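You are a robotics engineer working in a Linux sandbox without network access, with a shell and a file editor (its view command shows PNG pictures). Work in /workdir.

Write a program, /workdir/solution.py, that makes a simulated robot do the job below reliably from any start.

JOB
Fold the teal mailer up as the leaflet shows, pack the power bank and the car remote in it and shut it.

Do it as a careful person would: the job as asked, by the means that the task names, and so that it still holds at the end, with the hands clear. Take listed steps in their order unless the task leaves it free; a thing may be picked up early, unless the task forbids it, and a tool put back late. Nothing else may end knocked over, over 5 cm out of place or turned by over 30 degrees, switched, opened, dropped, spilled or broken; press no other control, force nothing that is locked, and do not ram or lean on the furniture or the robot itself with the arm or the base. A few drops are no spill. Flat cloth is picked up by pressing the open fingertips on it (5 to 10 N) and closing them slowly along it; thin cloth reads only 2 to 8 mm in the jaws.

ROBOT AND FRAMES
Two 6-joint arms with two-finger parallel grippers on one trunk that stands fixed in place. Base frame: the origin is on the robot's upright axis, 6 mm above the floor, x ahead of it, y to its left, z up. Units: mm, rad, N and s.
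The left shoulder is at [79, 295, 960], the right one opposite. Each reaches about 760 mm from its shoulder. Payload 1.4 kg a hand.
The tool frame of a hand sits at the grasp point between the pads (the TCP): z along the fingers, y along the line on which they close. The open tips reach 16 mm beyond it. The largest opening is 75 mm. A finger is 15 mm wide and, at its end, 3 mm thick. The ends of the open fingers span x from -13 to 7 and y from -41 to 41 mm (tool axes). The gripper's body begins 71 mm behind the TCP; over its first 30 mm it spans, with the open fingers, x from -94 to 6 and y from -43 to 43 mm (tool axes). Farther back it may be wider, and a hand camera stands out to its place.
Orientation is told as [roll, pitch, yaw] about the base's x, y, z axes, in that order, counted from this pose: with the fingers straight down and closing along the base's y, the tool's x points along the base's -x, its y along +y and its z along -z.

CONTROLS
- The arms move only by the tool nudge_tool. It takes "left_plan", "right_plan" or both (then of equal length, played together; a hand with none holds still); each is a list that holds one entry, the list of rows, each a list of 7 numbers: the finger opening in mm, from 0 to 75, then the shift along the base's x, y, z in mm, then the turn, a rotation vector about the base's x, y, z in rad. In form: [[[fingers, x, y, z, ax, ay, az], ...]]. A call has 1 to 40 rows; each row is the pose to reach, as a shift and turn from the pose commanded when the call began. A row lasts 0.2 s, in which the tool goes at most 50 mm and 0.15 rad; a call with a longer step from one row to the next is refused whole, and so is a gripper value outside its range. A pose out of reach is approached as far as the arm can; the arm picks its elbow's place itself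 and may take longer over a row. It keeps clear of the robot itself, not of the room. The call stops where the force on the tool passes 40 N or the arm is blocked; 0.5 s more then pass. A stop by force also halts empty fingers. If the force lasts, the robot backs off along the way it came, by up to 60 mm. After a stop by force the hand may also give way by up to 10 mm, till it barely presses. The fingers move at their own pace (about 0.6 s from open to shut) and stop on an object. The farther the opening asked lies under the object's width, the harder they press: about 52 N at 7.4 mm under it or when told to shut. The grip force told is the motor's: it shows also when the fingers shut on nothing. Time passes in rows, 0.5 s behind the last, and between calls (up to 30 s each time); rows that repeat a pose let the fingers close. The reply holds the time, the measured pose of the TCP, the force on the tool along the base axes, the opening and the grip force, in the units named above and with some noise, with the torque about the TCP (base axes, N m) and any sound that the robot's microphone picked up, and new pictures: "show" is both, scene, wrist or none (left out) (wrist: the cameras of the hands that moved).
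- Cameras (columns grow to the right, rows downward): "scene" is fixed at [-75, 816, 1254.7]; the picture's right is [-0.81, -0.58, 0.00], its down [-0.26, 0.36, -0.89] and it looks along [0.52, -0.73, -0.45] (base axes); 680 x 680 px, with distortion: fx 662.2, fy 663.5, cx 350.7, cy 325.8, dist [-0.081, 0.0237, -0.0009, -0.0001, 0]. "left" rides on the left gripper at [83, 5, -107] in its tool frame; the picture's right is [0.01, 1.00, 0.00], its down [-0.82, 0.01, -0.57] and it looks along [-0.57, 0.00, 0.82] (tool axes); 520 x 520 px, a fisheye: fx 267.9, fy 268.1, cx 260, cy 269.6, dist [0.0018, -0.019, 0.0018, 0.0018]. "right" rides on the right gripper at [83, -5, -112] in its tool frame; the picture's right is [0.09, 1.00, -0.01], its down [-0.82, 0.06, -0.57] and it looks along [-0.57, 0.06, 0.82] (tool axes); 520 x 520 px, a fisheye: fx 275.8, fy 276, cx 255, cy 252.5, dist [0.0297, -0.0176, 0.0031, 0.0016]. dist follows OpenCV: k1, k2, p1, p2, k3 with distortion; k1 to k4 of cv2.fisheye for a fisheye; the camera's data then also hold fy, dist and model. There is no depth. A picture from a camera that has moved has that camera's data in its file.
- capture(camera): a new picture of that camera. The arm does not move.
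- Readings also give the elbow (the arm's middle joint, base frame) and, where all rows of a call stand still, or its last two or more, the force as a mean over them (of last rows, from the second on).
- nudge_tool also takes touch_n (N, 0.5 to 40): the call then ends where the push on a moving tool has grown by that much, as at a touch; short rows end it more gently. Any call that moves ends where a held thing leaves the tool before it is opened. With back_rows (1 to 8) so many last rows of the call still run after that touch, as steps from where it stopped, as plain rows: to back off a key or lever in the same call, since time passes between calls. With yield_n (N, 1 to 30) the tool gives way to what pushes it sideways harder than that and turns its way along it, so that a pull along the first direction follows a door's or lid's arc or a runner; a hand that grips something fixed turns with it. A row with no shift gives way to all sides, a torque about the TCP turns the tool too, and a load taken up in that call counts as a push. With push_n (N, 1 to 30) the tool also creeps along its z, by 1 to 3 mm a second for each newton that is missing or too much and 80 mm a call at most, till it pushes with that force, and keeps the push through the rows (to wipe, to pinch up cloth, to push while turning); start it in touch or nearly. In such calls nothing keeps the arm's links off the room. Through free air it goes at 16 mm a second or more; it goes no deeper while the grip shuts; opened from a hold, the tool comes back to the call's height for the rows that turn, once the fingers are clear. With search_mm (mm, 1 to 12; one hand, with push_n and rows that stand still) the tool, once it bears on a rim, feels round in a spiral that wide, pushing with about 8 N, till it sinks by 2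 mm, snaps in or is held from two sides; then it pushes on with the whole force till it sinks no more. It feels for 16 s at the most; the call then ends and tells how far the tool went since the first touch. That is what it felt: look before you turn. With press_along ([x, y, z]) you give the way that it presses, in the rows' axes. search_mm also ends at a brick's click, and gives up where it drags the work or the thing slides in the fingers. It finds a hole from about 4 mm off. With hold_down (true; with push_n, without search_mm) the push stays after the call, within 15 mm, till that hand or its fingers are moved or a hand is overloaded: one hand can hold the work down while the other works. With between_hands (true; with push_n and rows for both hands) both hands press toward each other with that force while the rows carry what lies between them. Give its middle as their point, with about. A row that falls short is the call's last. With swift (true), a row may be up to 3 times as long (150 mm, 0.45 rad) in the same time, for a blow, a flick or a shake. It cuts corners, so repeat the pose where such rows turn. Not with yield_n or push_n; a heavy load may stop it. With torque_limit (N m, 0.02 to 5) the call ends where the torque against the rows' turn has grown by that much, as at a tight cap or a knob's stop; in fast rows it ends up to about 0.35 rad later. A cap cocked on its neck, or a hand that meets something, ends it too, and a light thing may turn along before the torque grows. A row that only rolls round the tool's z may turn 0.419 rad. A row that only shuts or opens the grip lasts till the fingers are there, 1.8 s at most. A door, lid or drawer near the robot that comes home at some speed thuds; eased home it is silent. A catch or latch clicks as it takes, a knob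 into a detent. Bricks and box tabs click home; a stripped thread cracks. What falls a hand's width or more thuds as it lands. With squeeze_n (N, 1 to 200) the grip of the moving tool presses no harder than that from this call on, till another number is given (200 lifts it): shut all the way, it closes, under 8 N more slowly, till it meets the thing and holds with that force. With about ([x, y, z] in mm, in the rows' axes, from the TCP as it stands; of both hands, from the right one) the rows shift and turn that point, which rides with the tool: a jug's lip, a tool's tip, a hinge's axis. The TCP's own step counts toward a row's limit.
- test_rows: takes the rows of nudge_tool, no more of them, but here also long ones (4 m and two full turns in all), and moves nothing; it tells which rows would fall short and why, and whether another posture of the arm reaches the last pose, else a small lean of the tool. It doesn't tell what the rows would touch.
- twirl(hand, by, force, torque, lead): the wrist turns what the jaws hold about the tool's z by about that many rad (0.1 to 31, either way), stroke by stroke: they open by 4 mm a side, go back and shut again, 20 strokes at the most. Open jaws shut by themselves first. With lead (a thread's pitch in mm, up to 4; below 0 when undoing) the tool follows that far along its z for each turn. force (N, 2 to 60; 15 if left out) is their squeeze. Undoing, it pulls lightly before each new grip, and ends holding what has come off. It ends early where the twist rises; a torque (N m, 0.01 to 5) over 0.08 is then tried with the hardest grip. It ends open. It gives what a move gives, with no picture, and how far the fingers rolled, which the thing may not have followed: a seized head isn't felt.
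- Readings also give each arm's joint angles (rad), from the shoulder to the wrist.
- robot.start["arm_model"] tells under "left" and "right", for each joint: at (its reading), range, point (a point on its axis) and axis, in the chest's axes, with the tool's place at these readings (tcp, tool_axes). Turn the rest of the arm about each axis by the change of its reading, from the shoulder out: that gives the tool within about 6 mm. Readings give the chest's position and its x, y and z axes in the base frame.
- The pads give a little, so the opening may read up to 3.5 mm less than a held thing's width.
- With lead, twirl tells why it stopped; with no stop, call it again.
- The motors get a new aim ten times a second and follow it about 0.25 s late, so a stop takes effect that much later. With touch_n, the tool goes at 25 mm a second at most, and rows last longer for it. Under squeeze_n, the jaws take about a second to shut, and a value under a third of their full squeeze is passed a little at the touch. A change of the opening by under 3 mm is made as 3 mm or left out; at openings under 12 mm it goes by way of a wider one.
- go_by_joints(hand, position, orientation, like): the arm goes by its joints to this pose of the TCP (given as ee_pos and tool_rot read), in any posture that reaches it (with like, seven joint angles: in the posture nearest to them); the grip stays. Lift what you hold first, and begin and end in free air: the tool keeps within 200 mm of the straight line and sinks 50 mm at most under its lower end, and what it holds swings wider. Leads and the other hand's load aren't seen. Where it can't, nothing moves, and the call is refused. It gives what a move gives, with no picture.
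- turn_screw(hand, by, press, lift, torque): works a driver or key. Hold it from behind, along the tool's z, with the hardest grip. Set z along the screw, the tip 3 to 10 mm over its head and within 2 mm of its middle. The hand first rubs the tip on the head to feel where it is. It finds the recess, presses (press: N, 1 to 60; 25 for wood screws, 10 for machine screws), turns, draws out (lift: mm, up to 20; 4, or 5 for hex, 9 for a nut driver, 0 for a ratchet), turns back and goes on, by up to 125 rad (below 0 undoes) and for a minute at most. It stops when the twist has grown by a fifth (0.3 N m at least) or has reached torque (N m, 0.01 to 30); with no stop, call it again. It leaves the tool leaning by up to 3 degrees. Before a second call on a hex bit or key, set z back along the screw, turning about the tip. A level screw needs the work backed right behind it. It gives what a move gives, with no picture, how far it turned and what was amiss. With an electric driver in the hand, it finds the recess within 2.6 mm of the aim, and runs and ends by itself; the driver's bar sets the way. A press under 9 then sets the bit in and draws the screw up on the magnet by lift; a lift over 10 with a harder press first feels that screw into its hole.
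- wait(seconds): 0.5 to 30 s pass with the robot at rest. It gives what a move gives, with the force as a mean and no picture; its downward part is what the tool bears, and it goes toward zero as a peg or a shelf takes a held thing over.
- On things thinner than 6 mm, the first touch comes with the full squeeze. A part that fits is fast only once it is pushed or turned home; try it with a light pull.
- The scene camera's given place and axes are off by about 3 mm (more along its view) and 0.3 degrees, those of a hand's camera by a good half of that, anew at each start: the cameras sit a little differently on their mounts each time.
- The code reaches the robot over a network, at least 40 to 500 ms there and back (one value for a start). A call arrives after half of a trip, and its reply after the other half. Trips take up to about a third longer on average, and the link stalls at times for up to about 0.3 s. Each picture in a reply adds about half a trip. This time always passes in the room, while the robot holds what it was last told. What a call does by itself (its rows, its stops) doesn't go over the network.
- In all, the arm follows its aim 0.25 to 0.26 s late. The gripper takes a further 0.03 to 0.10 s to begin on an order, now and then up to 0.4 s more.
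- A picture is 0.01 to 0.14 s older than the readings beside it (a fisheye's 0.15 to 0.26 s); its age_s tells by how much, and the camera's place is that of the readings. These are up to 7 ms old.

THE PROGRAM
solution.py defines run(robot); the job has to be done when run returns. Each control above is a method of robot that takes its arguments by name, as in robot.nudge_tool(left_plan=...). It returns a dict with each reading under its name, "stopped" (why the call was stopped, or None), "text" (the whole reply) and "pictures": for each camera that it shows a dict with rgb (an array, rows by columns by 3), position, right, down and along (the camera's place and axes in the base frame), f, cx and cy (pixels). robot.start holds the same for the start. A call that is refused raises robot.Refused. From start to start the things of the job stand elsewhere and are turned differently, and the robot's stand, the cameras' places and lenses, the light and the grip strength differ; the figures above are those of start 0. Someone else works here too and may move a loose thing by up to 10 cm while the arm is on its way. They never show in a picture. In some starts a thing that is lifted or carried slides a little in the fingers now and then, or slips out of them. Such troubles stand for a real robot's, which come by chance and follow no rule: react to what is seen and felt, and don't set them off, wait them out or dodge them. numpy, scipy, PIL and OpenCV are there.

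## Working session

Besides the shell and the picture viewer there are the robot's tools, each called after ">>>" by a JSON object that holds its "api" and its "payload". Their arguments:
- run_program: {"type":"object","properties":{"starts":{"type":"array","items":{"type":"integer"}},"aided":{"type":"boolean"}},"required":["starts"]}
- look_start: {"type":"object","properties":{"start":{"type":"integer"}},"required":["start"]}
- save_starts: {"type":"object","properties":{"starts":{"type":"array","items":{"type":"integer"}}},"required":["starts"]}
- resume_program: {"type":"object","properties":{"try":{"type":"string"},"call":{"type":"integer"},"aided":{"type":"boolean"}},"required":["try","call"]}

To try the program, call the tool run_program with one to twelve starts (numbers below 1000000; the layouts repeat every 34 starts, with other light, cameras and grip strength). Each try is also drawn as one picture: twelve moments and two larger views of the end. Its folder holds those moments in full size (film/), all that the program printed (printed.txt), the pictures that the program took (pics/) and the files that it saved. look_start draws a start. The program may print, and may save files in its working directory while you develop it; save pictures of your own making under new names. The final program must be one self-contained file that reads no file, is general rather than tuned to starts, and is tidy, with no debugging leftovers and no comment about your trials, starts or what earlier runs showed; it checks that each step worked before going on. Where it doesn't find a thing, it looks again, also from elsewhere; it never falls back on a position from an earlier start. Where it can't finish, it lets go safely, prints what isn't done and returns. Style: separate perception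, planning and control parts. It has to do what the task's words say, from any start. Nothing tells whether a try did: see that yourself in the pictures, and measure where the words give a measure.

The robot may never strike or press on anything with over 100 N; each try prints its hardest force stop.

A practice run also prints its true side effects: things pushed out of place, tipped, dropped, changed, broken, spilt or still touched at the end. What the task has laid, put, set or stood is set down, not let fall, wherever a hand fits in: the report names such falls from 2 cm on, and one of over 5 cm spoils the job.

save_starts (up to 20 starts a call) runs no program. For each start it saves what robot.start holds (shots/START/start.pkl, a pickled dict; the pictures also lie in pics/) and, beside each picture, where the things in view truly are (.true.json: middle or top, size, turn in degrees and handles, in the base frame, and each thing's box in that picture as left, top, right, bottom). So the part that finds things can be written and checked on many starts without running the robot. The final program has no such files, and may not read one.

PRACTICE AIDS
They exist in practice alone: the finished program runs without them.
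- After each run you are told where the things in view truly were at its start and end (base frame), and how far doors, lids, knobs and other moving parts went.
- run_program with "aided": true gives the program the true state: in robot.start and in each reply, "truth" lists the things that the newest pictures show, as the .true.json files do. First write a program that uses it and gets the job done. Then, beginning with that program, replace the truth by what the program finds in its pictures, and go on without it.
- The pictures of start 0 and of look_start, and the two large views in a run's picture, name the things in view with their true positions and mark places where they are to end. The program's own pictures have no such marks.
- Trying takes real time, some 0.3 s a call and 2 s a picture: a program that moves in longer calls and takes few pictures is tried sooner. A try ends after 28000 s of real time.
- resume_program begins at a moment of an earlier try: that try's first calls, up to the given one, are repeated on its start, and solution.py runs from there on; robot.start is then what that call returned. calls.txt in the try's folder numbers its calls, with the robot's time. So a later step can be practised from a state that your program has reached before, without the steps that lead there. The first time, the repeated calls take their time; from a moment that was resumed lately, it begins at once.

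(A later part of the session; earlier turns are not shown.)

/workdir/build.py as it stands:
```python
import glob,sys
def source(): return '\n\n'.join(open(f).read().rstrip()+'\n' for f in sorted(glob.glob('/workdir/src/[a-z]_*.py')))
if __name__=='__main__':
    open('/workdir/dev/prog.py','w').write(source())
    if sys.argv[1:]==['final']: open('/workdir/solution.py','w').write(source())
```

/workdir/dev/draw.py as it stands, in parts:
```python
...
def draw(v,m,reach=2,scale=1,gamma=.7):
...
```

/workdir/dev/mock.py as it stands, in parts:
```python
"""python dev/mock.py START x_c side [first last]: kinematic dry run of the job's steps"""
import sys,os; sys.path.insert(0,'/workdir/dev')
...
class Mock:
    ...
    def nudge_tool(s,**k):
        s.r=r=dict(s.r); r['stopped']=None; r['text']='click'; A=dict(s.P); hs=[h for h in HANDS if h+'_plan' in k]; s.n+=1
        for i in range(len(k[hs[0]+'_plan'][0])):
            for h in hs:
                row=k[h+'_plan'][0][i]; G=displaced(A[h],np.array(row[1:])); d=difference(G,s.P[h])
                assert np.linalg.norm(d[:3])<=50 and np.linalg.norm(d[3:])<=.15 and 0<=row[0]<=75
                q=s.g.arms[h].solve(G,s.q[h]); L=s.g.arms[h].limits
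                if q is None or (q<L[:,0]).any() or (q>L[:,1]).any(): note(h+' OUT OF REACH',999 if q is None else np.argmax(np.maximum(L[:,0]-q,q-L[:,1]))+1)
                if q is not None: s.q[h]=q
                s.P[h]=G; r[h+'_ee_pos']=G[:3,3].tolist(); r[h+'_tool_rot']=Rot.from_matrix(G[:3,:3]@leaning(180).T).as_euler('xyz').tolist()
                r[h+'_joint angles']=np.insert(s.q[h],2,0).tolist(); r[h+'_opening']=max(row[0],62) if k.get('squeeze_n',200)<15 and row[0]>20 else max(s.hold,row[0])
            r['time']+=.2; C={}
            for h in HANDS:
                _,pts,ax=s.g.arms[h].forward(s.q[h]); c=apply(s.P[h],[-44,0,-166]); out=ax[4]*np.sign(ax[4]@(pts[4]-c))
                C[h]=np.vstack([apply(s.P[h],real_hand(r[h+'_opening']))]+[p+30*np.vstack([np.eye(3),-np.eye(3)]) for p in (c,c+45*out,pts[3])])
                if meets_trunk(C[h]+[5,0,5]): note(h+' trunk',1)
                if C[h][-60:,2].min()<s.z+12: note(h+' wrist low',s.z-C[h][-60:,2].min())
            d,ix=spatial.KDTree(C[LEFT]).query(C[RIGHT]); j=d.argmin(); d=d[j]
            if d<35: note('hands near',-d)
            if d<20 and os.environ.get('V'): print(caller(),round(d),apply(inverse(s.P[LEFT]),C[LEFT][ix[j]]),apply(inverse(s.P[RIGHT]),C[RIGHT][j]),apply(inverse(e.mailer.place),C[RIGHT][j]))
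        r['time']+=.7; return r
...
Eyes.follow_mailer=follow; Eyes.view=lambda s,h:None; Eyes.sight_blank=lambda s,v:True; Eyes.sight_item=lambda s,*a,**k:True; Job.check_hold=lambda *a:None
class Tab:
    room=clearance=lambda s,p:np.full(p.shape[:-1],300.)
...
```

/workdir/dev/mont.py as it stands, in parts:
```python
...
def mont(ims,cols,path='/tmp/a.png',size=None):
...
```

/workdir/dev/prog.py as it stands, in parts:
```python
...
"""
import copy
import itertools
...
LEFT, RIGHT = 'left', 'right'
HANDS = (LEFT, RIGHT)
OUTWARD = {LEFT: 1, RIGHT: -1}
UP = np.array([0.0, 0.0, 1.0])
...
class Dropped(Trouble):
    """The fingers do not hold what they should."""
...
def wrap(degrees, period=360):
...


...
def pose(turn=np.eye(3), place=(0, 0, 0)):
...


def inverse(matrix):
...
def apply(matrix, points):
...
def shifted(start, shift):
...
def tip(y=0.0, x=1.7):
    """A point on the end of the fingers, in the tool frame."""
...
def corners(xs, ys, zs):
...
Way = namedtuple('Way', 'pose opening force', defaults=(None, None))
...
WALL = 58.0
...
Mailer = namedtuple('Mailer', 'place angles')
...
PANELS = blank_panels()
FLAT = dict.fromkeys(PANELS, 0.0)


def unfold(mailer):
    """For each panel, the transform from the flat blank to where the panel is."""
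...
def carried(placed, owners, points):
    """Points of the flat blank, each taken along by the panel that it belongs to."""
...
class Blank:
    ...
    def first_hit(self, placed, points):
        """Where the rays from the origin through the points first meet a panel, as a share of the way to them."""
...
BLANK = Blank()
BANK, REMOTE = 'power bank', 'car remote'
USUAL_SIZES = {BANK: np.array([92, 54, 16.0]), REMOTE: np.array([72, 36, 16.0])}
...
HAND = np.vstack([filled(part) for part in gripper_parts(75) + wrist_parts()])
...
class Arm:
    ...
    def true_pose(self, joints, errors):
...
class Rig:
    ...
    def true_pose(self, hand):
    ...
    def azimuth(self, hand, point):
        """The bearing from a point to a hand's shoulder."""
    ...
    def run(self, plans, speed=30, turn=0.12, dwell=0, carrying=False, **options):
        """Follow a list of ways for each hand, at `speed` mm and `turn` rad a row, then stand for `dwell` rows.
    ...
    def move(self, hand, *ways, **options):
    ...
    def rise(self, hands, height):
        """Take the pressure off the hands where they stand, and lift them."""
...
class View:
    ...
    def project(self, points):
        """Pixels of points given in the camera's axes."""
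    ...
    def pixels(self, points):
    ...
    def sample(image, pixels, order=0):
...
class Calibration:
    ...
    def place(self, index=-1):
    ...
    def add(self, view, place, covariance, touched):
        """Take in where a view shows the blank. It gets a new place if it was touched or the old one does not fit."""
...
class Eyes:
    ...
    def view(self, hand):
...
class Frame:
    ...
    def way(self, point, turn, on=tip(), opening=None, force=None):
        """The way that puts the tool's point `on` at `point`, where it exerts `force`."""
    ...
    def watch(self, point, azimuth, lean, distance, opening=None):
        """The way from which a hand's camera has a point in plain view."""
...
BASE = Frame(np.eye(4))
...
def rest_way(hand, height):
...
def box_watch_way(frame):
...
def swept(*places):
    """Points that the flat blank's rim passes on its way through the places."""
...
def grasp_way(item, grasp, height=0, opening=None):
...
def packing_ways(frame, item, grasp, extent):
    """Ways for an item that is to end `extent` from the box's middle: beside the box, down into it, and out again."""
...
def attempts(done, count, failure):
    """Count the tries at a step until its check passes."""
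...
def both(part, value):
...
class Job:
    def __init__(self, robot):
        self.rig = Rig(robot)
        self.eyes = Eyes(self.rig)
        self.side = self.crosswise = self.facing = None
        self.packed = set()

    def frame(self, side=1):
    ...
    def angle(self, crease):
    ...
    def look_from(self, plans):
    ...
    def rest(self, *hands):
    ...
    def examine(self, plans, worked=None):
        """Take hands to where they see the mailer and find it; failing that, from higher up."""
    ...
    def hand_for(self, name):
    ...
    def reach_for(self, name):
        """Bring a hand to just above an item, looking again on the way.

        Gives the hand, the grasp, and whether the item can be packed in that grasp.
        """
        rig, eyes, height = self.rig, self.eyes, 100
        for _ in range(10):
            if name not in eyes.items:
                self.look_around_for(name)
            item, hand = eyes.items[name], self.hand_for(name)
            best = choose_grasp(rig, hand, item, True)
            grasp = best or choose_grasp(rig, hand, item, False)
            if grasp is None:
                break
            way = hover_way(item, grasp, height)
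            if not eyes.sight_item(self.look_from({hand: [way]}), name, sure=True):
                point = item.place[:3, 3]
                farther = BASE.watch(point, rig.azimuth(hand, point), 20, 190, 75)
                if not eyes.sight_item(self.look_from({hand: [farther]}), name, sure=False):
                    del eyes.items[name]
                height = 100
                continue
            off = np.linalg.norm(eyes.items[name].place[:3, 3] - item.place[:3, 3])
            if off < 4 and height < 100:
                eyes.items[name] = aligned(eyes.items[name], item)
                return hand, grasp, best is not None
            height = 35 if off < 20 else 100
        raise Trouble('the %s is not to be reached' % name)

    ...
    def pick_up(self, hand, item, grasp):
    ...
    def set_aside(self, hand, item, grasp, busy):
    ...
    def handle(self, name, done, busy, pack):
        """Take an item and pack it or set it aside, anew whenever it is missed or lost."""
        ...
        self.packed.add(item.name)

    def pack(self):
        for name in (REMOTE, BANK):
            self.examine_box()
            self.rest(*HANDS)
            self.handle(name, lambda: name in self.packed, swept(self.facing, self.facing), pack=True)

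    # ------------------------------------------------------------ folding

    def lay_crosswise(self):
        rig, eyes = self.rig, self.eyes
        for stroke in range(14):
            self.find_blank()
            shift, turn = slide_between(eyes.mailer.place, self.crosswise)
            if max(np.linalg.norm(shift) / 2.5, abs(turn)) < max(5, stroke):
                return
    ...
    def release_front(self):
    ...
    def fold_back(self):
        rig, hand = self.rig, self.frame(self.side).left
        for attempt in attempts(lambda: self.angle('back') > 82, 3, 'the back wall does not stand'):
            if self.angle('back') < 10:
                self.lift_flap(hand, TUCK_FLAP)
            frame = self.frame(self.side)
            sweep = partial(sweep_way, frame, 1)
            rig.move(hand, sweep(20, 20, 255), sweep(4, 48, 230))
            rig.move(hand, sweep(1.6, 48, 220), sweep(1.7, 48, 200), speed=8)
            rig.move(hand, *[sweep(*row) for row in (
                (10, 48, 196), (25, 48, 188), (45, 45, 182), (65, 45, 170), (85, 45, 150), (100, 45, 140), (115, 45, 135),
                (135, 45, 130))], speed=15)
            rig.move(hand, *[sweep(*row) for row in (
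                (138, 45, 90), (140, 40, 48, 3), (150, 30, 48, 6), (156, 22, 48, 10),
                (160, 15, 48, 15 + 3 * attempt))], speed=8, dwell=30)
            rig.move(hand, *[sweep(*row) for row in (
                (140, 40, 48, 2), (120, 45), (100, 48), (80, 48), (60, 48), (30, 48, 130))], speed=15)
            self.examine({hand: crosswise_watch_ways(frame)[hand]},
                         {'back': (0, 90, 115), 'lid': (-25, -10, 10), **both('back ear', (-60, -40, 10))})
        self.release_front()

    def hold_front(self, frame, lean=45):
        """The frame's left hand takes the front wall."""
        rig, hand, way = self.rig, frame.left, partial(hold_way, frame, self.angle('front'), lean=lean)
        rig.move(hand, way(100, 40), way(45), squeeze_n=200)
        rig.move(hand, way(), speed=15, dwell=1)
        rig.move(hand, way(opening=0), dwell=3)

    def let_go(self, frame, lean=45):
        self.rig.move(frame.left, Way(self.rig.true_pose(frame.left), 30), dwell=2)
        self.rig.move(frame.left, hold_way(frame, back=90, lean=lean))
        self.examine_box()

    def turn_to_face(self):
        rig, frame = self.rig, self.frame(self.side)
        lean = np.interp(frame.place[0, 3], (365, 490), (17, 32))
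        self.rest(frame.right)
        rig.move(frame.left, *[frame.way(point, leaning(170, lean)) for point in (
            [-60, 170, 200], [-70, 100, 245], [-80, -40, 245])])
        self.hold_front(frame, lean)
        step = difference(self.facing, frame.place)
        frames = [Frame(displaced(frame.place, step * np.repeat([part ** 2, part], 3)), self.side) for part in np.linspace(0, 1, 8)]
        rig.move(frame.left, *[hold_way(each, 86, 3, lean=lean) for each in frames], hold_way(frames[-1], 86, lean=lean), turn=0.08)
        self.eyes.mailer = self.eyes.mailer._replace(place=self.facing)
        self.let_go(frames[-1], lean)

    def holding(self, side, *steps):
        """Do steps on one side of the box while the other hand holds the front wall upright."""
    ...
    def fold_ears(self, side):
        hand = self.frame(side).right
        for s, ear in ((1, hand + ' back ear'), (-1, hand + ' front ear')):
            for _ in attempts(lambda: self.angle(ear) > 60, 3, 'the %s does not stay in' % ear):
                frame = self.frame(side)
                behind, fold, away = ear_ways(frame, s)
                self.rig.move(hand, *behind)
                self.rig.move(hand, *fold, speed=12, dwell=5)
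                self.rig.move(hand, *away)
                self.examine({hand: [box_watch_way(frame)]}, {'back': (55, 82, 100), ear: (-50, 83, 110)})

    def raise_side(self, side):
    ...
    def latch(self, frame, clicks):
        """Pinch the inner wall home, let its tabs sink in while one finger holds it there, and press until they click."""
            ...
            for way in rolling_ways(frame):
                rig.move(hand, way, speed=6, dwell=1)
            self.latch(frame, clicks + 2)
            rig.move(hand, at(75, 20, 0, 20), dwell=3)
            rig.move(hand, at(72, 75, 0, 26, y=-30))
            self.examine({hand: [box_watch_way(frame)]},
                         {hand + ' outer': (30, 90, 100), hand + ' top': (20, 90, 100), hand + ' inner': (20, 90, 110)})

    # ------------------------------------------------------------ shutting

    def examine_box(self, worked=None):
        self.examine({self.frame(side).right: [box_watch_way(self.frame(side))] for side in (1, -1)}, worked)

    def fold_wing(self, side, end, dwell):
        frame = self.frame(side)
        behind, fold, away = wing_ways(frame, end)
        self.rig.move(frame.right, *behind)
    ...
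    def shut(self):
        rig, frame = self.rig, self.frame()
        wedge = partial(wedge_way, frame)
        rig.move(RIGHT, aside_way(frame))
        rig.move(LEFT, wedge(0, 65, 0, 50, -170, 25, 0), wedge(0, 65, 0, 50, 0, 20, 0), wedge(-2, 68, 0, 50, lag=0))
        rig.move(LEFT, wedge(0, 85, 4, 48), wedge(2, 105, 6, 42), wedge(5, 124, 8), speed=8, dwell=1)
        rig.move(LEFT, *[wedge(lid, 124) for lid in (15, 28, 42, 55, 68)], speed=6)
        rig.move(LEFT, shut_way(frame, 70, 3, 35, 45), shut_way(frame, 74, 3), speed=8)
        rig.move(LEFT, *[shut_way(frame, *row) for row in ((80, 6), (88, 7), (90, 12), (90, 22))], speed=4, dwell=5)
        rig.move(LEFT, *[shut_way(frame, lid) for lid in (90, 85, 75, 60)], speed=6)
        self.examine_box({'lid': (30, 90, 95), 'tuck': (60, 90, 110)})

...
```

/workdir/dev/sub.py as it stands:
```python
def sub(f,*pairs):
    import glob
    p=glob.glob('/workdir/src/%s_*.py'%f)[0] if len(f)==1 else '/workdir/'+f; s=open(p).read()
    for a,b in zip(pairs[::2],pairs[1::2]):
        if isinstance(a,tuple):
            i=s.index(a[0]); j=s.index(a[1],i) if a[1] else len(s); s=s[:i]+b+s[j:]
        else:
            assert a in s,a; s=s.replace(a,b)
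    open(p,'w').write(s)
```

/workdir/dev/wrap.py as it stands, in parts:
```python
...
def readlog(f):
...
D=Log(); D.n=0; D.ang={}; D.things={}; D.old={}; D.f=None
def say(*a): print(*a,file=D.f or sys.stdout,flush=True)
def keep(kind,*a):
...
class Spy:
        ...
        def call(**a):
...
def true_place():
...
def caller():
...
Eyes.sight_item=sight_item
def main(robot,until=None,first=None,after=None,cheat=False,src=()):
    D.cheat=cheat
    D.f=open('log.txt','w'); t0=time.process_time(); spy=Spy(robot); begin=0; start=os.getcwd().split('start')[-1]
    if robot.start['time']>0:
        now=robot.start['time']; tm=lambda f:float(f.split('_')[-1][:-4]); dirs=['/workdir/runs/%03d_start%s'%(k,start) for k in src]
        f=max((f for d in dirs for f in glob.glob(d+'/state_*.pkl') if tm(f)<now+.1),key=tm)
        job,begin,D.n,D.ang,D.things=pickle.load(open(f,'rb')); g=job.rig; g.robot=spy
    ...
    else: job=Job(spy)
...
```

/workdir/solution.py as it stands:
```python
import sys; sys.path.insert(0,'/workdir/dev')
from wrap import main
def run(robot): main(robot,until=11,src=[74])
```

View /workdir/runs/079_start7/film.png

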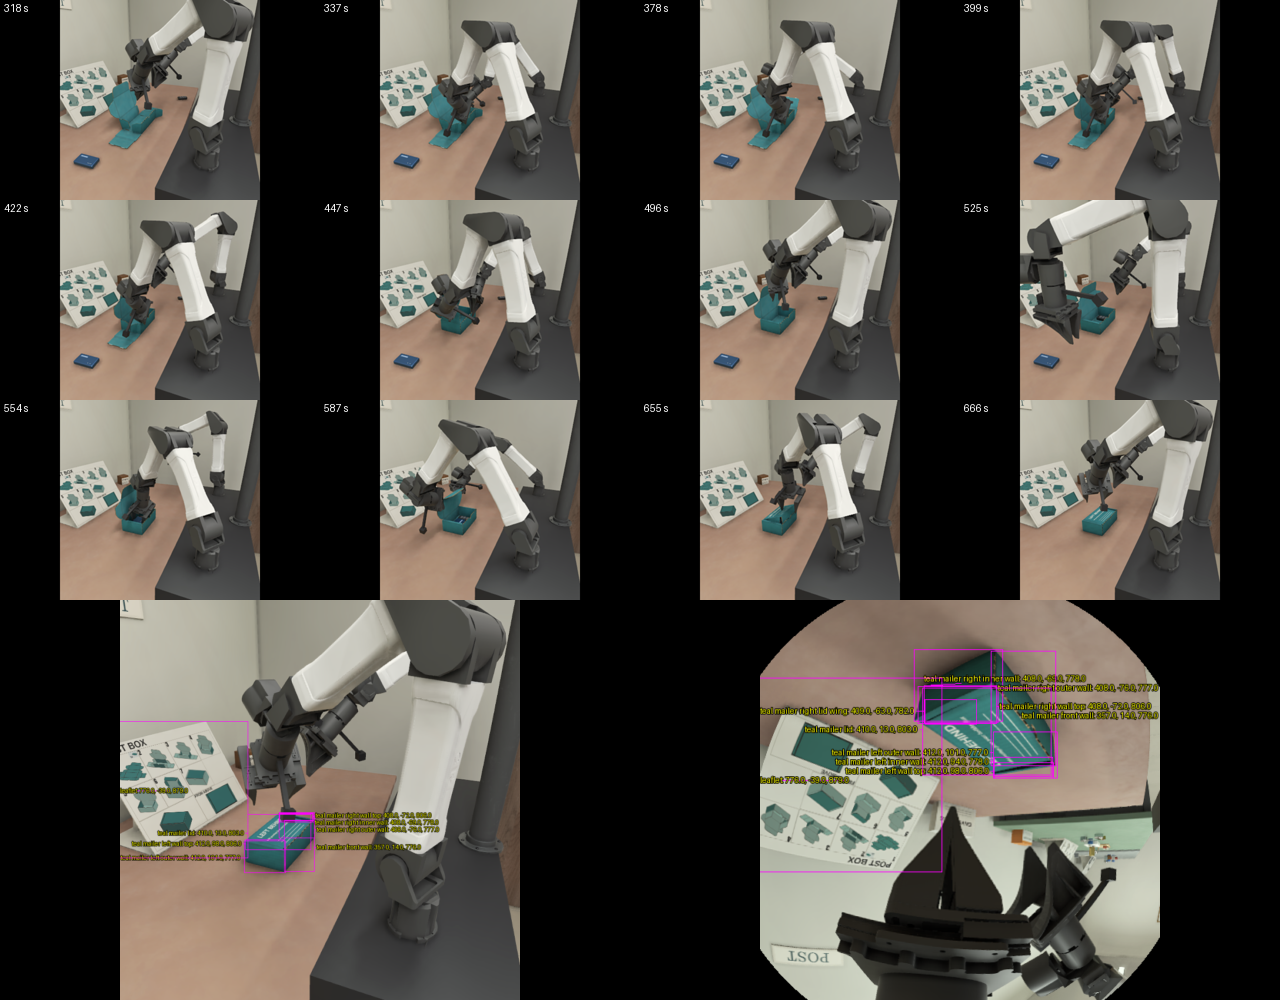

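```bash
cd /workdir
ls runs/079_start7/pics | tail -30 | tr '\n' ' '; cat dev/mont.py
```

```text
297_left.json 297_left.png 300_right.json 300_right.png 302_right.json 302_right.png 313_right.json 313_right.png 314_left.json 314_left.png 317_left.json 317_left.png 319_left.json 319_left.png 330_right.json 330_right.png 331_left.json 331_left.png 355_right.json 355_right.png 356_left.json 356_left.png 361_right.json 361_right.png 362_left.json 362_left.png 372_right.json 372_right.png 373_left.json 373_left.png import sys,cv2,numpy as np
def mont(ims,cols,path='/tmp/a.png',size=None):
    if size: ims=[cv2.resize(i,(size,int(size*i.shape[0]/i.shape[1])),interpolation=cv2.INTER_AREA if size<i.shape[1] else cv2.INTER_CUBIC) for i in ims]
    h=max(i.shape[0] for i in ims); w=max(i.shape[1] for i in ims); rows=-(-len(ims)//cols)
    W=np.zeros((rows*h,min(cols,len(ims))*w,3),np.uint8)
    for k,i in enumerate(ims): W[k//cols*h:k//cols*h+i.shape[0],k%cols*w:k%cols*w+i.shape[1]]=i
    cv2.imwrite(path,W[...,::-1])
if __name__=='__main__':
    ims=[]
    for f in sys.argv[3:]:
        i=cv2.imread(f)[...,::-1].copy(); cv2.putText(i,f.split('/')[-1][:-4],(4,20),0,.7,(255,255,0),2); ims.append(i)
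    mont(ims,int(sys.argv[1]),size=int(sys.argv[2]))
```

```bash
cd /workdir && cat > dev/t13.py <<'E'
"""python dev/t13.py RUNDIR call...: draws the fits of follow records"""
import sys; sys.path.insert(0,'/workdir/dev')
from wrap import *
from draw import draw
from mont import mont
L={e[1]:e for e in readlog(sys.argv[1]+'/keep.pkl') if e[0]=='follow'}
print(list(L)); ims=[]
for i in map(int,sys.argv[2:]):
    _,n,ang,things,views,before,worked,m,ok,h=L[min(L,key=lambda k:abs(k-i))]
    for v in views:
        im=draw(v,m,scale=2); c=(2*v.pixels(apply(m.place,[[0,10,55]]))[0]).astype(int); x,y=np.clip(c-260,0,520)
        ims.append(im[y:y+520,x:x+520])
mont(ims,2 if len(ims)<5 else 3)
E
python3 dev/t13.py runs/079_start7 286 325
```

```text
[168, 173, 180, 185, 207, 212, 224, 246, 251, 254, 270, 286, 309, 315, 325]
```

View /tmp/a.png

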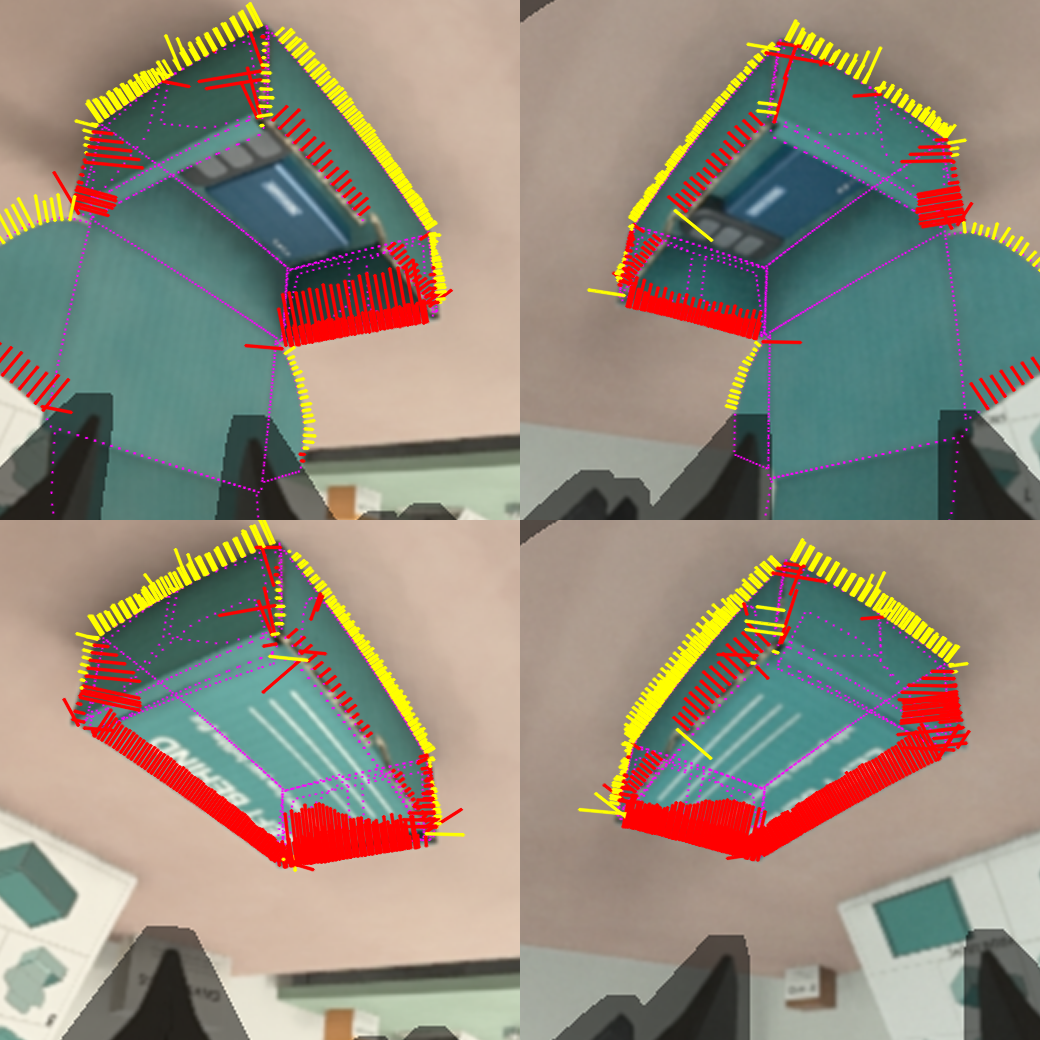

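```bash
cd /workdir && python3 - <<'E'
import sys; sys.path.insert(0,'dev')
from sub import sub
sub('d','''def fit_item(views''','''def covered_area(view, mailer):
    """How much of the open box's floor is covered by things of another hue than the card."""
    placed = inverse(view.camera) @ unfold(mailer)
    floor = apply(placed[0], corners(np.arange(-76, 77, 2), np.arange(-46, 47, 2), [16]))
    floor = view.project(floor[BLANK.first_hit(placed, floor) > 1])
    card = view.project(carried(placed, BLANK.face_owners, BLANK.face))
    card = card[view.sample(view.teal & view.clear, card) > 0]
    hues = np.moveaxis(np.diff(np.log(view.rgb + 4)), 2, 0)
    odd = np.linalg.norm([view.sample(hue, floor) - np.median(view.sample(hue, card)) for hue in hues], axis=0) > 0.22
    return 4 * (odd & (view.sample(view.clear, floor) > 0)).sum()


def fit_item(views''')
sub('e','''        self.touched = True

    @property''','''        self.touched, self.locked = True, set()

    @property''',
'''else 1 for name in list(PANELS)[1:]}''','''else 1
                 for name in list(PANELS)[1:] if name not in self.locked}''',
'''    def sight_item(''','''    def lock(self, angles):
        """Take note of creases that can no longer move."""
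        self.mailer = Mailer(self.mailer.place, {**self.mailer.angles, **angles})
        self.locked |= set(angles)

    def sight_item(''')
sub('f','''def aside_way(frame):''','''def floor_watch_way(frame):
    return frame.watch([15, -8, 0], -60, -4, 150, 75)


def lid_watch_way(frame):
    return frame.watch([0, -10, WALL], -20, 66, 190)


def item_watch_way(rig, hand, item):
    return BASE.watch(item.place[:3, 3], rig.azimuth(hand, item.place[:3, 3]), 20, 190, 75)


def aside_way(frame):''')
E
grep -n "def " src/g_job.py | head -60; python3 - <<'E'
import sys; sys.path.insert(0,'/workdir'); sys.path.insert(0,'/workdir/dev')
import subprocess; subprocess.run(['python3','build.py'],cwd='/workdir')
from prog import *
np.set_printoptions(suppress=True,precision=0)
for az,lean,d,pt in ((-60,-4,150,[15,-8,0]),(-20,5,130,[15,-15,0]),(0,8,130,[0,-25,0]),(-90,10,120,[0,0,0]),(-90,5,230,[0,0,0]),(-45,3,240,[0,0,0])):
    w=BASE.watch(pt,az,lean,d); P=apply(w.pose,HAND); low=P[(P[:,2]<225)&(abs(P[:,0])<130)]
    print(az,lean,'cam',apply(w.pose,[83,0,-110]),'tip',apply(w.pose,tip()),'ymax',low[:,1].max() if len(low) else None)
w=lid_watch_way(BASE); print(apply(w.pose,[83,0,-110]),apply(w.pose,tip()),apply(w.pose,HAND)[:,2].min())
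E
```

```text
3:def attempts(done, count, failure):
13:def both(part, value):
18:    def __init__(self, robot):
24:    def frame(self, side=1):
27:    def angle(self, crease):
32:    def look_from(self, plans):
36:    def rest(self, *hands):
39:    def tour(self, hand, ways):
47:    def examine(self, plans, worked=None):
56:    def find_blank(self):
65:    def survey(self):
83:    def hand_for(self, name):
87:    def look_around_for(self, name):
96:    def reach_for(self, name):
125:    def check_hold(self, hand, item):
129:    def pick_up(self, hand, item, grasp):
136:    def set_aside(self, hand, item, grasp, busy):
146:    def handle(self, name, done, busy, pack):
162:    def clear_space(self):
168:    def put_in(self, hand, item, grasp):
179:    def pack(self):
187:    def lay_crosswise(self):
201:    def lift_flap(self, hand, flap):
216:    def fold_front(self):
235:    def release_front(self):
242:    def fold_back(self):
263:    def hold_front(self, frame, lean=45):
270:    def let_go(self, frame, lean=45):
275:    def turn_to_face(self):
288:    def holding(self, side, *steps):
298:    def fold_ears(self, side):
309:    def raise_side(self, side):
321:    def right_back(self, side):
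332:    def latch(self, frame, clicks):
351:    def roll_side(self, side):
369:    def examine_box(self, worked=None):
372:    def fold_wing(self, side, end, dwell):
379:    def fold_flaps(self):
408:    def shut(self):
420:    def steps(self):
-60 -4 cam [ 20. -16. 261.] tip [-16.  46. 130.] ymax 168.88030605004826
-20 5 cam [ 61. -32. 237.] tip [-26.  -0. 118.] ymax 90.2637450865247
0 8 cam [ 61. -25. 234.] tip [-37. -25. 120.] ymax 37.0
-90 10 cam [  0. -68. 222.] tip [ -0.  34. 112.] ymax 122.54458142882513
-90 5 cam [  0. -58. 336.] tip [ -0.  34. 218.] ymax 40.12415823941414
-45 3 cam [ 33. -33. 348.] tip [-29.  29. 226.] ymax None
[ 268. -108.  154.] [129. -57. 177.] 124.17530396371501
```

```bash
cd /workdir && python3 - <<'E'
import sys; sys.path.insert(0,'dev')
from sub import sub
sub('f','frame.watch([15, -8, 0], -60, -4, 150, 75)','frame.watch([0, -32, 0], 0, 8, 130)')
sub('g',
'''        self.packed = set()
''','''        self.packed, self.covered = set(), 0
''',
'''    def tour(self''','''    def retreat(self):
        """Let go of whatever is held, and take the hands out of the way."""
        rig = self.rig
        for hand in HANDS:
            tool = rig.true_pose(hand)
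            opening = min(75, rig.opening(hand) + 20) if rig.opening(hand) > 1 else None
            away = shifted(tool @ pose(place=[0, 0, -70]), UP * 30)
            for ways in ([Way(tool, opening)] * 4, [Way(away)], [rest_way(hand, self.eyes.surface)]):
                with contextlib.suppress(Halted):
                    rig.move(hand, *ways, speed=20, squeeze_n=200)

    def tour(self''',
'''    def reach_for(self''','''    def look_again_for(self, name):
        hand, items = self.hand_for(name), self.eyes.items
        if not self.eyes.sight_item(self.look_from({hand: [item_watch_way(self.rig, hand, items[name])]}), name, sure=False):
            del items[name]

    def reach_for(self''',
('''                point = item.place[:3, 3]
                farther''','''                height = 100
                continue'''),'''                self.look_again_for(name)
''',
('    def check_hold','    def pick_up'),'''    def holds(self, hand, item):
        return self.rig.jaws[hand] < 5 and -6 < self.rig.opening(hand) - item.size[1] < 4

    def check_hold(self, hand, item):
        if not self.holds(hand, item):
            raise Dropped('the %s is not in the fingers' % item.name)

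''',
('    def handle(','    # ------------------------------------------------------------ folding'),'''    def handle(self, name, done, busy, pack):
        """Take an item and pack it or set it aside, anew whenever it is missed or lost."""
        rig = self.rig
        for _ in attempts(done, 7, 'the %s could not be moved' % name):
            hand, grasp, packable = self.reach_for(name)
            item = self.eyes.items[name]
            try:
                self.pick_up(hand, item, grasp)
                if pack and packable:
                    self.put_in(hand, item, grasp)
                else:
                    self.set_aside(hand, item, grasp, busy)
            except (Dropped, Halted):
                if self.holds(hand, item):
                    rig.rise([hand], self.eyes.surface + 100 - rig.true_pose(hand)[2, 3])
                    rig.move(hand, grasp_way(item, grasp, 75), speed=20, turn=0.1)
                    rig.move(hand, grasp_way(item, grasp), speed=8, dwell=2)
                rig.move(hand, Way(rig.true_pose(hand), item.size[1] + 10), dwell=3)
                rig.rise([hand], 100)
            self.rest(hand)
            if pack and packable:
                self.look_into_box(item)

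    def clear_space(self):
        items, busy = self.eyes.items, swept(self.eyes.mailer.place, self.crosswise, self.facing)
        for name in USUAL_SIZES:
            self.rest(*HANDS)
            if name in items:
                self.look_again_for(name)
            self.handle(name, lambda: name in items and np.linalg.norm(busy - items[name].place[:3, 3], axis=1).min() > 100,
                        busy, pack=False)
        self.rest(*HANDS)

    def put_in(self, hand, item, grasp):
        rig, frame = self.rig, self.frame(-OUTWARD[hand])
        sizes = {**USUAL_SIZES, **{name: item.size for name, item in self.eyes.items.items()}}
        beside, down, out = packing_ways(frame, item, grasp, (sizes[BANK][0] + sizes[REMOTE][1] + 2) / 2)
        rig.move(hand, *beside, speed=20, turn=0.1, carrying=True)
        rig.move(hand, *down, speed=8, dwell=2, carrying=True)
        self.check_hold(hand, item)
        rig.move(hand, down[-1]._replace(opening=item.size[1] + 6), dwell=3)
        rig.move(hand, *out, speed=15)

    def look_into_box(self, item):
        """Count an item as packed if the box's floor is covered by that much more than before."""
        self.examine_box()
        self.rig.move(LEFT, aside_way(self.frame(-1)))
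        covered = covered_area(*self.look_from({RIGHT: [floor_watch_way(self.frame())]}), self.eyes.mailer)
        if covered - self.covered > 0.4 * item.size[0] * item.size[1]:
            self.packed.add(item.name)
            self.covered = covered
        self.rig.move(RIGHT, aside_way(self.frame()))
        self.rest(*HANDS)

    def pack(self):
        self.rest(*HANDS)
        for name in (REMOTE, BANK):
            self.handle(name, lambda: name in self.packed, swept(self.facing, self.facing), pack=True)

''',
'''    def fold_front(self):''','''    def raise_walls(self):
        if self.angle('back') < 70:
            self.fold_front()
            self.fold_back()
            self.release_front()

    def fold_front(self):''',
'''**both('back ear', (-60, -40, 10))})
        self.release_front()
''','''**both('back ear', (-60, -25, 10))})
''',"'lid': (-25, -10, 10)","'lid': (-25, -2, 10)",
'''        rig.move(hand, way(opening=0), dwell=3)
''','''        rig.move(hand, way(opening=0), dwell=3)
        self.check_front(frame)

    def check_front(self, frame):
        if not 0.9 < self.rig.opening(frame.left) < 8:
            raise Dropped('the front wall is not in the fingers')
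''',
'''        lean = np.interp(frame.place[0, 3], (365, 490), (17, 32))
''','''        lean = np.interp(frame.place[0, 3], (365, 490), (17, 32))
''',
"""        self.eyes.mailer = self.eyes.mailer._replace(place=self.facing)
""","""        self.check_front(frame)
        self.eyes.mailer = self.eyes.mailer._replace(place=self.facing)
""",
('''            self.examine({hand: [box_watch_way(frame)]},
                         {hand + ' outer': (30, 90''','    # ------------------------------------------------------------ shutting'),'''            if rig.clicks > clicks:
                self.eyes.lock({hand + ' ' + part: angle for part, angle in LATCHED.items()})
            self.examine({hand: [box_watch_way(frame)]})

''',
('''        self.examine_box({'lid': (30, 90, 95)''',None),'''        self.rig.move(LEFT, box_watch_way(self.frame(-1)))
        self.examine({self.frame(side).right: [lid_watch_way(self.frame(side))] for side in (1, -1)},
                     {'lid': (30, 90, 93), 'tuck': (60, 90, 110)})

    def steps(self):
        return [('look', self.survey), ('clear', self.clear_space), ('crosswise', self.lay_crosswise),
                ('walls', self.raise_walls), ('turn', self.turn_to_face),
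                ('ears', lambda: self.holding(self.side, self.fold_ears)),
                ('side1', lambda: self.holding(-self.side, self.fold_ears, self.raise_side, self.roll_side)),
                ('side2', lambda: self.holding(self.side, self.raise_side, self.roll_side)),
                ('pack', self.pack), ('flaps', self.fold_flaps), ('shut', self.shut), ('end', self.retreat)]
''')
sub('a','import copy','import contextlib\nimport copy')
sub('b','''FLAT = dict.fromkeys(PANELS, 0.0)
''','''FLAT = dict.fromkeys(PANELS, 0.0)
LATCHED = {'front ear': 90, 'back ear': 90, 'outer': 90, 'top': 80, 'inner': 99}
''')
sub('dev/wrap.py','def main(','''_cov=prog.covered_area
def cov(v,m):
    a=_cov(v,m); say('   COVERED',a,*[(k,apply(inverse(true_place()),t['centre']).round(),round(wrap(t['yaw']-D.things['teal mailer']['yaw'],180)),t['tilt'],t['size']) for k,t in D.things.items() if k in USUAL_SIZES]); return a
prog.covered_area=cov
def main(''')
sub('dev/mock.py','class Tab:','''def cov(v,m): cov.n+=5000; return cov.n
cov.n=0; prog.covered_area=cov; Job.check_front=lambda *a:None
class Tab:''',"r['text']='click'","r['text']='click'*caller().startswith('latch')")
E
python3 build.py; for a in "28 405 1" "7 365 -1" "5 490 1"; do NF=1 python3 dev/mock.py $a 1 11; done
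```

```text
calls 235 time 575 look_again_for+2 leant 14; lay_crosswise+8 leant 10; lay_crosswise+9 leant 10; fold_front+12 hands near -25; fold_back+9 hands near -26; fold_back+12 hands near -29
calls 231 time 570 lay_crosswise+8 left trunk 1; lay_crosswise+9 left trunk 1; lay_crosswise+9 hands near -28; fold_front+12 hands near -25; fold_back+9 hands near -26; fold_back+12 hands near -29
calls 221 time 548 lift_flap+11 leant 2; lift_flap+13 leant 4; fold_front+12 hands near -25; fold_back+9 hands near -26; fold_back+12 hands near -29; fold_ears+6 leant 4; right_back+4 leant 10; right_back+7 leant 4; look_into_box+4 leant 4; fold_flaps+4 leant 2; fold_flaps+7 leant 7; fold_flaps+8 leant 2; shut+4 leant 2; shut+5 leant 2
```

```bash
cd /workdir && wc -l src/*.py && cat solution.py && cat build.py && cat dev/wrap.py && cat lg.sh
```

```text
  123 src/a_geometry.py
  150 src/b_shapes.py
  198 src/c_control.py
  366 src/d_perception.py
   85 src/e_eyes.py
  362 src/f_planning.py
  476 src/g_job.py
 1760 total
import sys; sys.path.insert(0,'/workdir/dev')
from wrap import main
def run(robot): main(robot,until=11,src=[74])
import glob,sys
def source(): return '\n\n'.join(open(f).read().rstrip()+'\n' for f in sorted(glob.glob('/workdir/src/[a-z]_*.py')))
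if __name__=='__main__':
    open('/workdir/dev/prog.py','w').write(source())
    if sys.argv[1:]==['final']: open('/workdir/solution.py','w').write(source())
"""development wrapper: logs truth against estimates, saves state at step boundaries for resume"""
import prog, pickle, glob, os, sys, time, traceback, cam
from prog import *
np.set_printoptions(suppress=True,linewidth=200,precision=1)
NAMES={'front wall':'front','back wall':'back','lid':'lid','tuck flap':'tuck'}
for s_ in HANDS: NAMES.update({s_+' '+a:s_+' '+b for a,b in (('front ear','front ear'),('back ear','back ear'),('outer wall','outer'),('wall top','top'),('inner wall','inner'),('lid wing','wing'))})
def short(k): return ''.join(w[0] for w in k.split()) if ' ' in k else k
def _get(v):
    d={k:x for k,x in v.__dict__.items() if k not in ('rgb','strength','teal','clear')}; d['clear']=cv2.imencode('.png',v.clear)[1]; return d
def _set(v,d):
    _init(v,dict(d['lens'],rgb=cv2.imdecode(d['png'],1)),d['hand'],d['joints'],np.eye(4)); v.__dict__.update(d); v.clear=cv2.imdecode(d['clear'],0)
_init=View.__init__
def _new(v,p,*a): _init(v,p,*a); v.lens={k:x for k,x in p.items() if k!='rgb'}; v.png=cv2.imencode('.png',p['rgb'])[1]
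View.__init__,View.__getstate__,View.__setstate__=_new,_get,_set
def _copy(v):
    o=View.__new__(View); o.__dict__.update(v.__dict__); return o
View.__copy__=_copy
def readlog(f):
    o=[]
    with open(f,'rb') as f:
        while 1:
            try:o.append(pickle.load(f))
            except EOFError: return o
class Log: pass
D=Log(); D.n=0; D.ang={}; D.things={}; D.old={}; D.f=None
def say(*a): print(*a,file=D.f or sys.stdout,flush=True)
def keep(kind,*a):
    with open('keep.pkl','ab') as f: pickle.dump((kind,D.n,dict(D.ang),dict(D.things),*a),f)
class Spy:
    def __init__(s,robot): s.r=robot; s.start=dict(robot.start); s.Refused=robot.Refused; s.see(s.start)
    def see(s,r):
        for t in r.get('truth',[]):
            if 'now' in t: D.ang[NAMES[t['name'][12:]]]=t['now']
            else: D.things[t['name']]=t
    def __getattr__(s,k):
        def call(**a):
            r=getattr(s.r,k)(**a); D.n+=1; s.see(r)
            for l in r.get('text','').splitlines():
                if l.strip() and not re.match(r'(left|right)(_| joints allow|:| camera)|time|chest|truth|pic|taken',l): say('   >',D.n,l[:170])
            return r
        return call
def true_place():
    m=D.things['teal mailer']; return pose(rz(m['yaw']),m['centre'])
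def state():
    m=D.things.get('teal mailer'); ch={k:v for k,v in D.ang.items() if abs(v-D.old.get(k,0))>1.5}; D.old.update(ch)
    return ('|%d %d y%d%s|'%(*m['centre'][:2],m['yaw'],' t%d'%m['tilt'] if m['tilt'] else '') if m else '')+' '.join('%s=%.0f'%(short(k),v) for k,v in ch.items())
def caller():
    f=sys._getframe(2)
    while f.f_code.co_name in ('move','run','look_from','rise','rest','tour','examine','<dictcomp>','<listcomp>','<lambda>'): f=f.f_back
    return '%s+%d'%(f.f_code.co_name,f.f_lineno-f.f_code.co_firstlineno)
_run=Rig.run
def spied(s,plans,*a,**k):
    try: _run(s,plans,*a,**k)
    finally:
        m=D.job.eyes.mailer; A=np.eye(3) if m is None else m.place[:3,:3].T; r=s.reply
        say(D.n,caller(),*['%s e%s F%s o%.0f/%.0f'%(h[0],(A@(apply(s.true_pose(h),tip())-apply(w[-1].pose,tip()))).round().astype(int),(A@r[h+'_force']).round().astype(int),r[h+'_opening'],r[h+'_grip_force']) for h,w in plans.items()],state(),*['tab %.1f %.1f'%(88.3+58*cos(o)+6.9*cos(o+t)+59*cos(o+t+i),58*sin(o)+6.9*sin(o+t)+59*sin(o+t+i)) for o,t,i in [[D.ang.get(h+' '+n,0) for n in ('outer','top','inner')] for h in list(plans)[:1]] if caller().startswith('latch')])
        with open('ord.pkl','ab') as f: pickle.dump((r['time'],D.n,s.ordered,s.jaws,s.clicks,m,D.job.eyes.items,D.ang,D.things),f)
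Rig.run=spied
_follow=Eyes.follow_mailer
def follow(s,views,worked):
    before=s.mailer; t0=time.process_time(); ok=_follow(s,views,worked); keep('follow',views,before,worked,s.mailer,ok,s.calibration.height)
    if D.ang:
        say('   SEEN' if ok else '   NOT SEEN','%.0fs'%(time.process_time()-t0),s.mailer.place[:2,3],'%.1f'%bearing(s.mailer.place[:,0]),*['%s=%.0f(%.0f)'%(short(k),v,D.ang.get(k,0)) for k,v in s.mailer.angles.items() if k in worked or abs(v-D.ang.get(k,0))>5])
        if D.cheat and (not ok or max(abs(v-D.ang.get(k,0)) for k,v in s.mailer.angles.items())>10):
            m=fit_mailer(views,Mailer(s.fix@true_place(),{**FLAT,**D.ang}),s.ON_TABLE,{},s.CLOSE); say('   CHEAT',m[2:]); m=m[0]
            s.mailer=Mailer(pose(rz(bearing(m.place[:,0])),[*m.place[:2,3],s.calibration.height]),m.angles); return True
    else: say('   SEEN' if ok else '   NOT SEEN',s.mailer.place[:2,3],'%.1f'%bearing(s.mailer.place[:,0]),*['%s=%.0f'%(short(k),v) for k,v in s.mailer.angles.items() if k in worked or abs(v-before.angles[k])>5])
    return ok
Eyes.follow_mailer=follow
_map=Eyes.map_table
def map_table(s,views):
    try: _map(s,views)
    finally: keep('survey',views,s.mailer.place)
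    if D.things: s.fix=s.mailer.place@inverse(true_place())
Eyes.map_table=map_table
_item=Eyes.sight_item
def sight_item(s,views,name,sure):
    ok=_item(s,views,name,sure); t=D.things.get(name); it=s.items.get(name)
    if len(views)<12: keep('item',views,name,s.mailer,ok,it)
    say('   ITEM',name,*((it.place[:2,3],round(bearing(it.place[:,0])),it.size[:2]) if ok else ['NOT SEEN']),t and (t['centre'],t['yaw'],t['size'],t['tilt']))
    return ok
Eyes.sight_item=sight_item
_cov=prog.covered_area
def cov(v,m):
    a=_cov(v,m); say('   COVERED',a,*[(k,apply(inverse(true_place()),t['centre']).round(),round(wrap(t['yaw']-D.things['teal mailer']['yaw'],180)),t['tilt'],t['size']) for k,t in D.things.items() if k in USUAL_SIZES]); return a
prog.covered_area=cov
def main(robot,until=None,first=None,after=None,cheat=False,src=()):
    D.cheat=cheat
    D.f=open('log.txt','w'); t0=time.process_time(); spy=Spy(robot); begin=0; start=os.getcwd().split('start')[-1]
    if robot.start['time']>0:
        now=robot.start['time']; tm=lambda f:float(f.split('_')[-1][:-4]); dirs=['/workdir/runs/%03d_start%s'%(k,start) for k in src]
        f=max((f for d in dirs for f in glob.glob(d+'/state_*.pkl') if tm(f)<now+.1),key=tm)
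        job,begin,D.n,D.ang,D.things=pickle.load(open(f,'rb')); g=job.rig; g.robot=spy
        later=[o for d in dirs if os.path.exists(d+'/ord.pkl') for o in readlog(d+'/ord.pkl') if tm(f)+.1<o[0]<now+.1]
        if later: _,D.n,g.ordered,g.jaws,g.clicks,job.eyes.mailer,job.eyes.items,D.ang,D.things=later[-1]; g.reply={**g.reply,**robot.start}; begin=99
    else: job=Job(spy)
    D.job=job
    try:
        for i,(name,step) in enumerate(job.steps()):
            if i<(begin if first is None else first): continue
            say('== step',i,name); step()
            job.rig.robot=None; reply=job.rig.reply; job.rig.reply={k:v for k,v in reply.items() if k!='pictures'}
            pickle.dump((job,i+1,D.n,D.ang,D.things),open('state_%d_%d_%.1f.pkl'%(i+1,D.n,reply['time']),'wb')); job.rig.robot=spy
            if i==until: break
        if after: after(job)
        say('== DONE')
    except Trouble as e: say('== FAILED',type(e).__name__,e)
    except Exception: say('== CRASH',traceback.format_exc())
    say('cpu %.0f'%(time.process_time()-t0),{short(k):round(v) for k,v in D.ang.items()})
# lg.sh RUN START FROM_STEP [TO_STEP]
awk -v a="== step $3 " -v b="== step ${4:-99} " 'index($0,a){p=1} index($0,b){p=0} p' runs/$(printf %03d $1)_start$2/log.txt | sed -E 's/\[ +/[/g; s/  +/ /g' | awk '{ if (match($0,/\|[^|]*\|/)) { s=substr($0,RSTART,RLENGTH); if (s==l) sub(/\|[^|]*\|/,""); l=s }; print }'
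```

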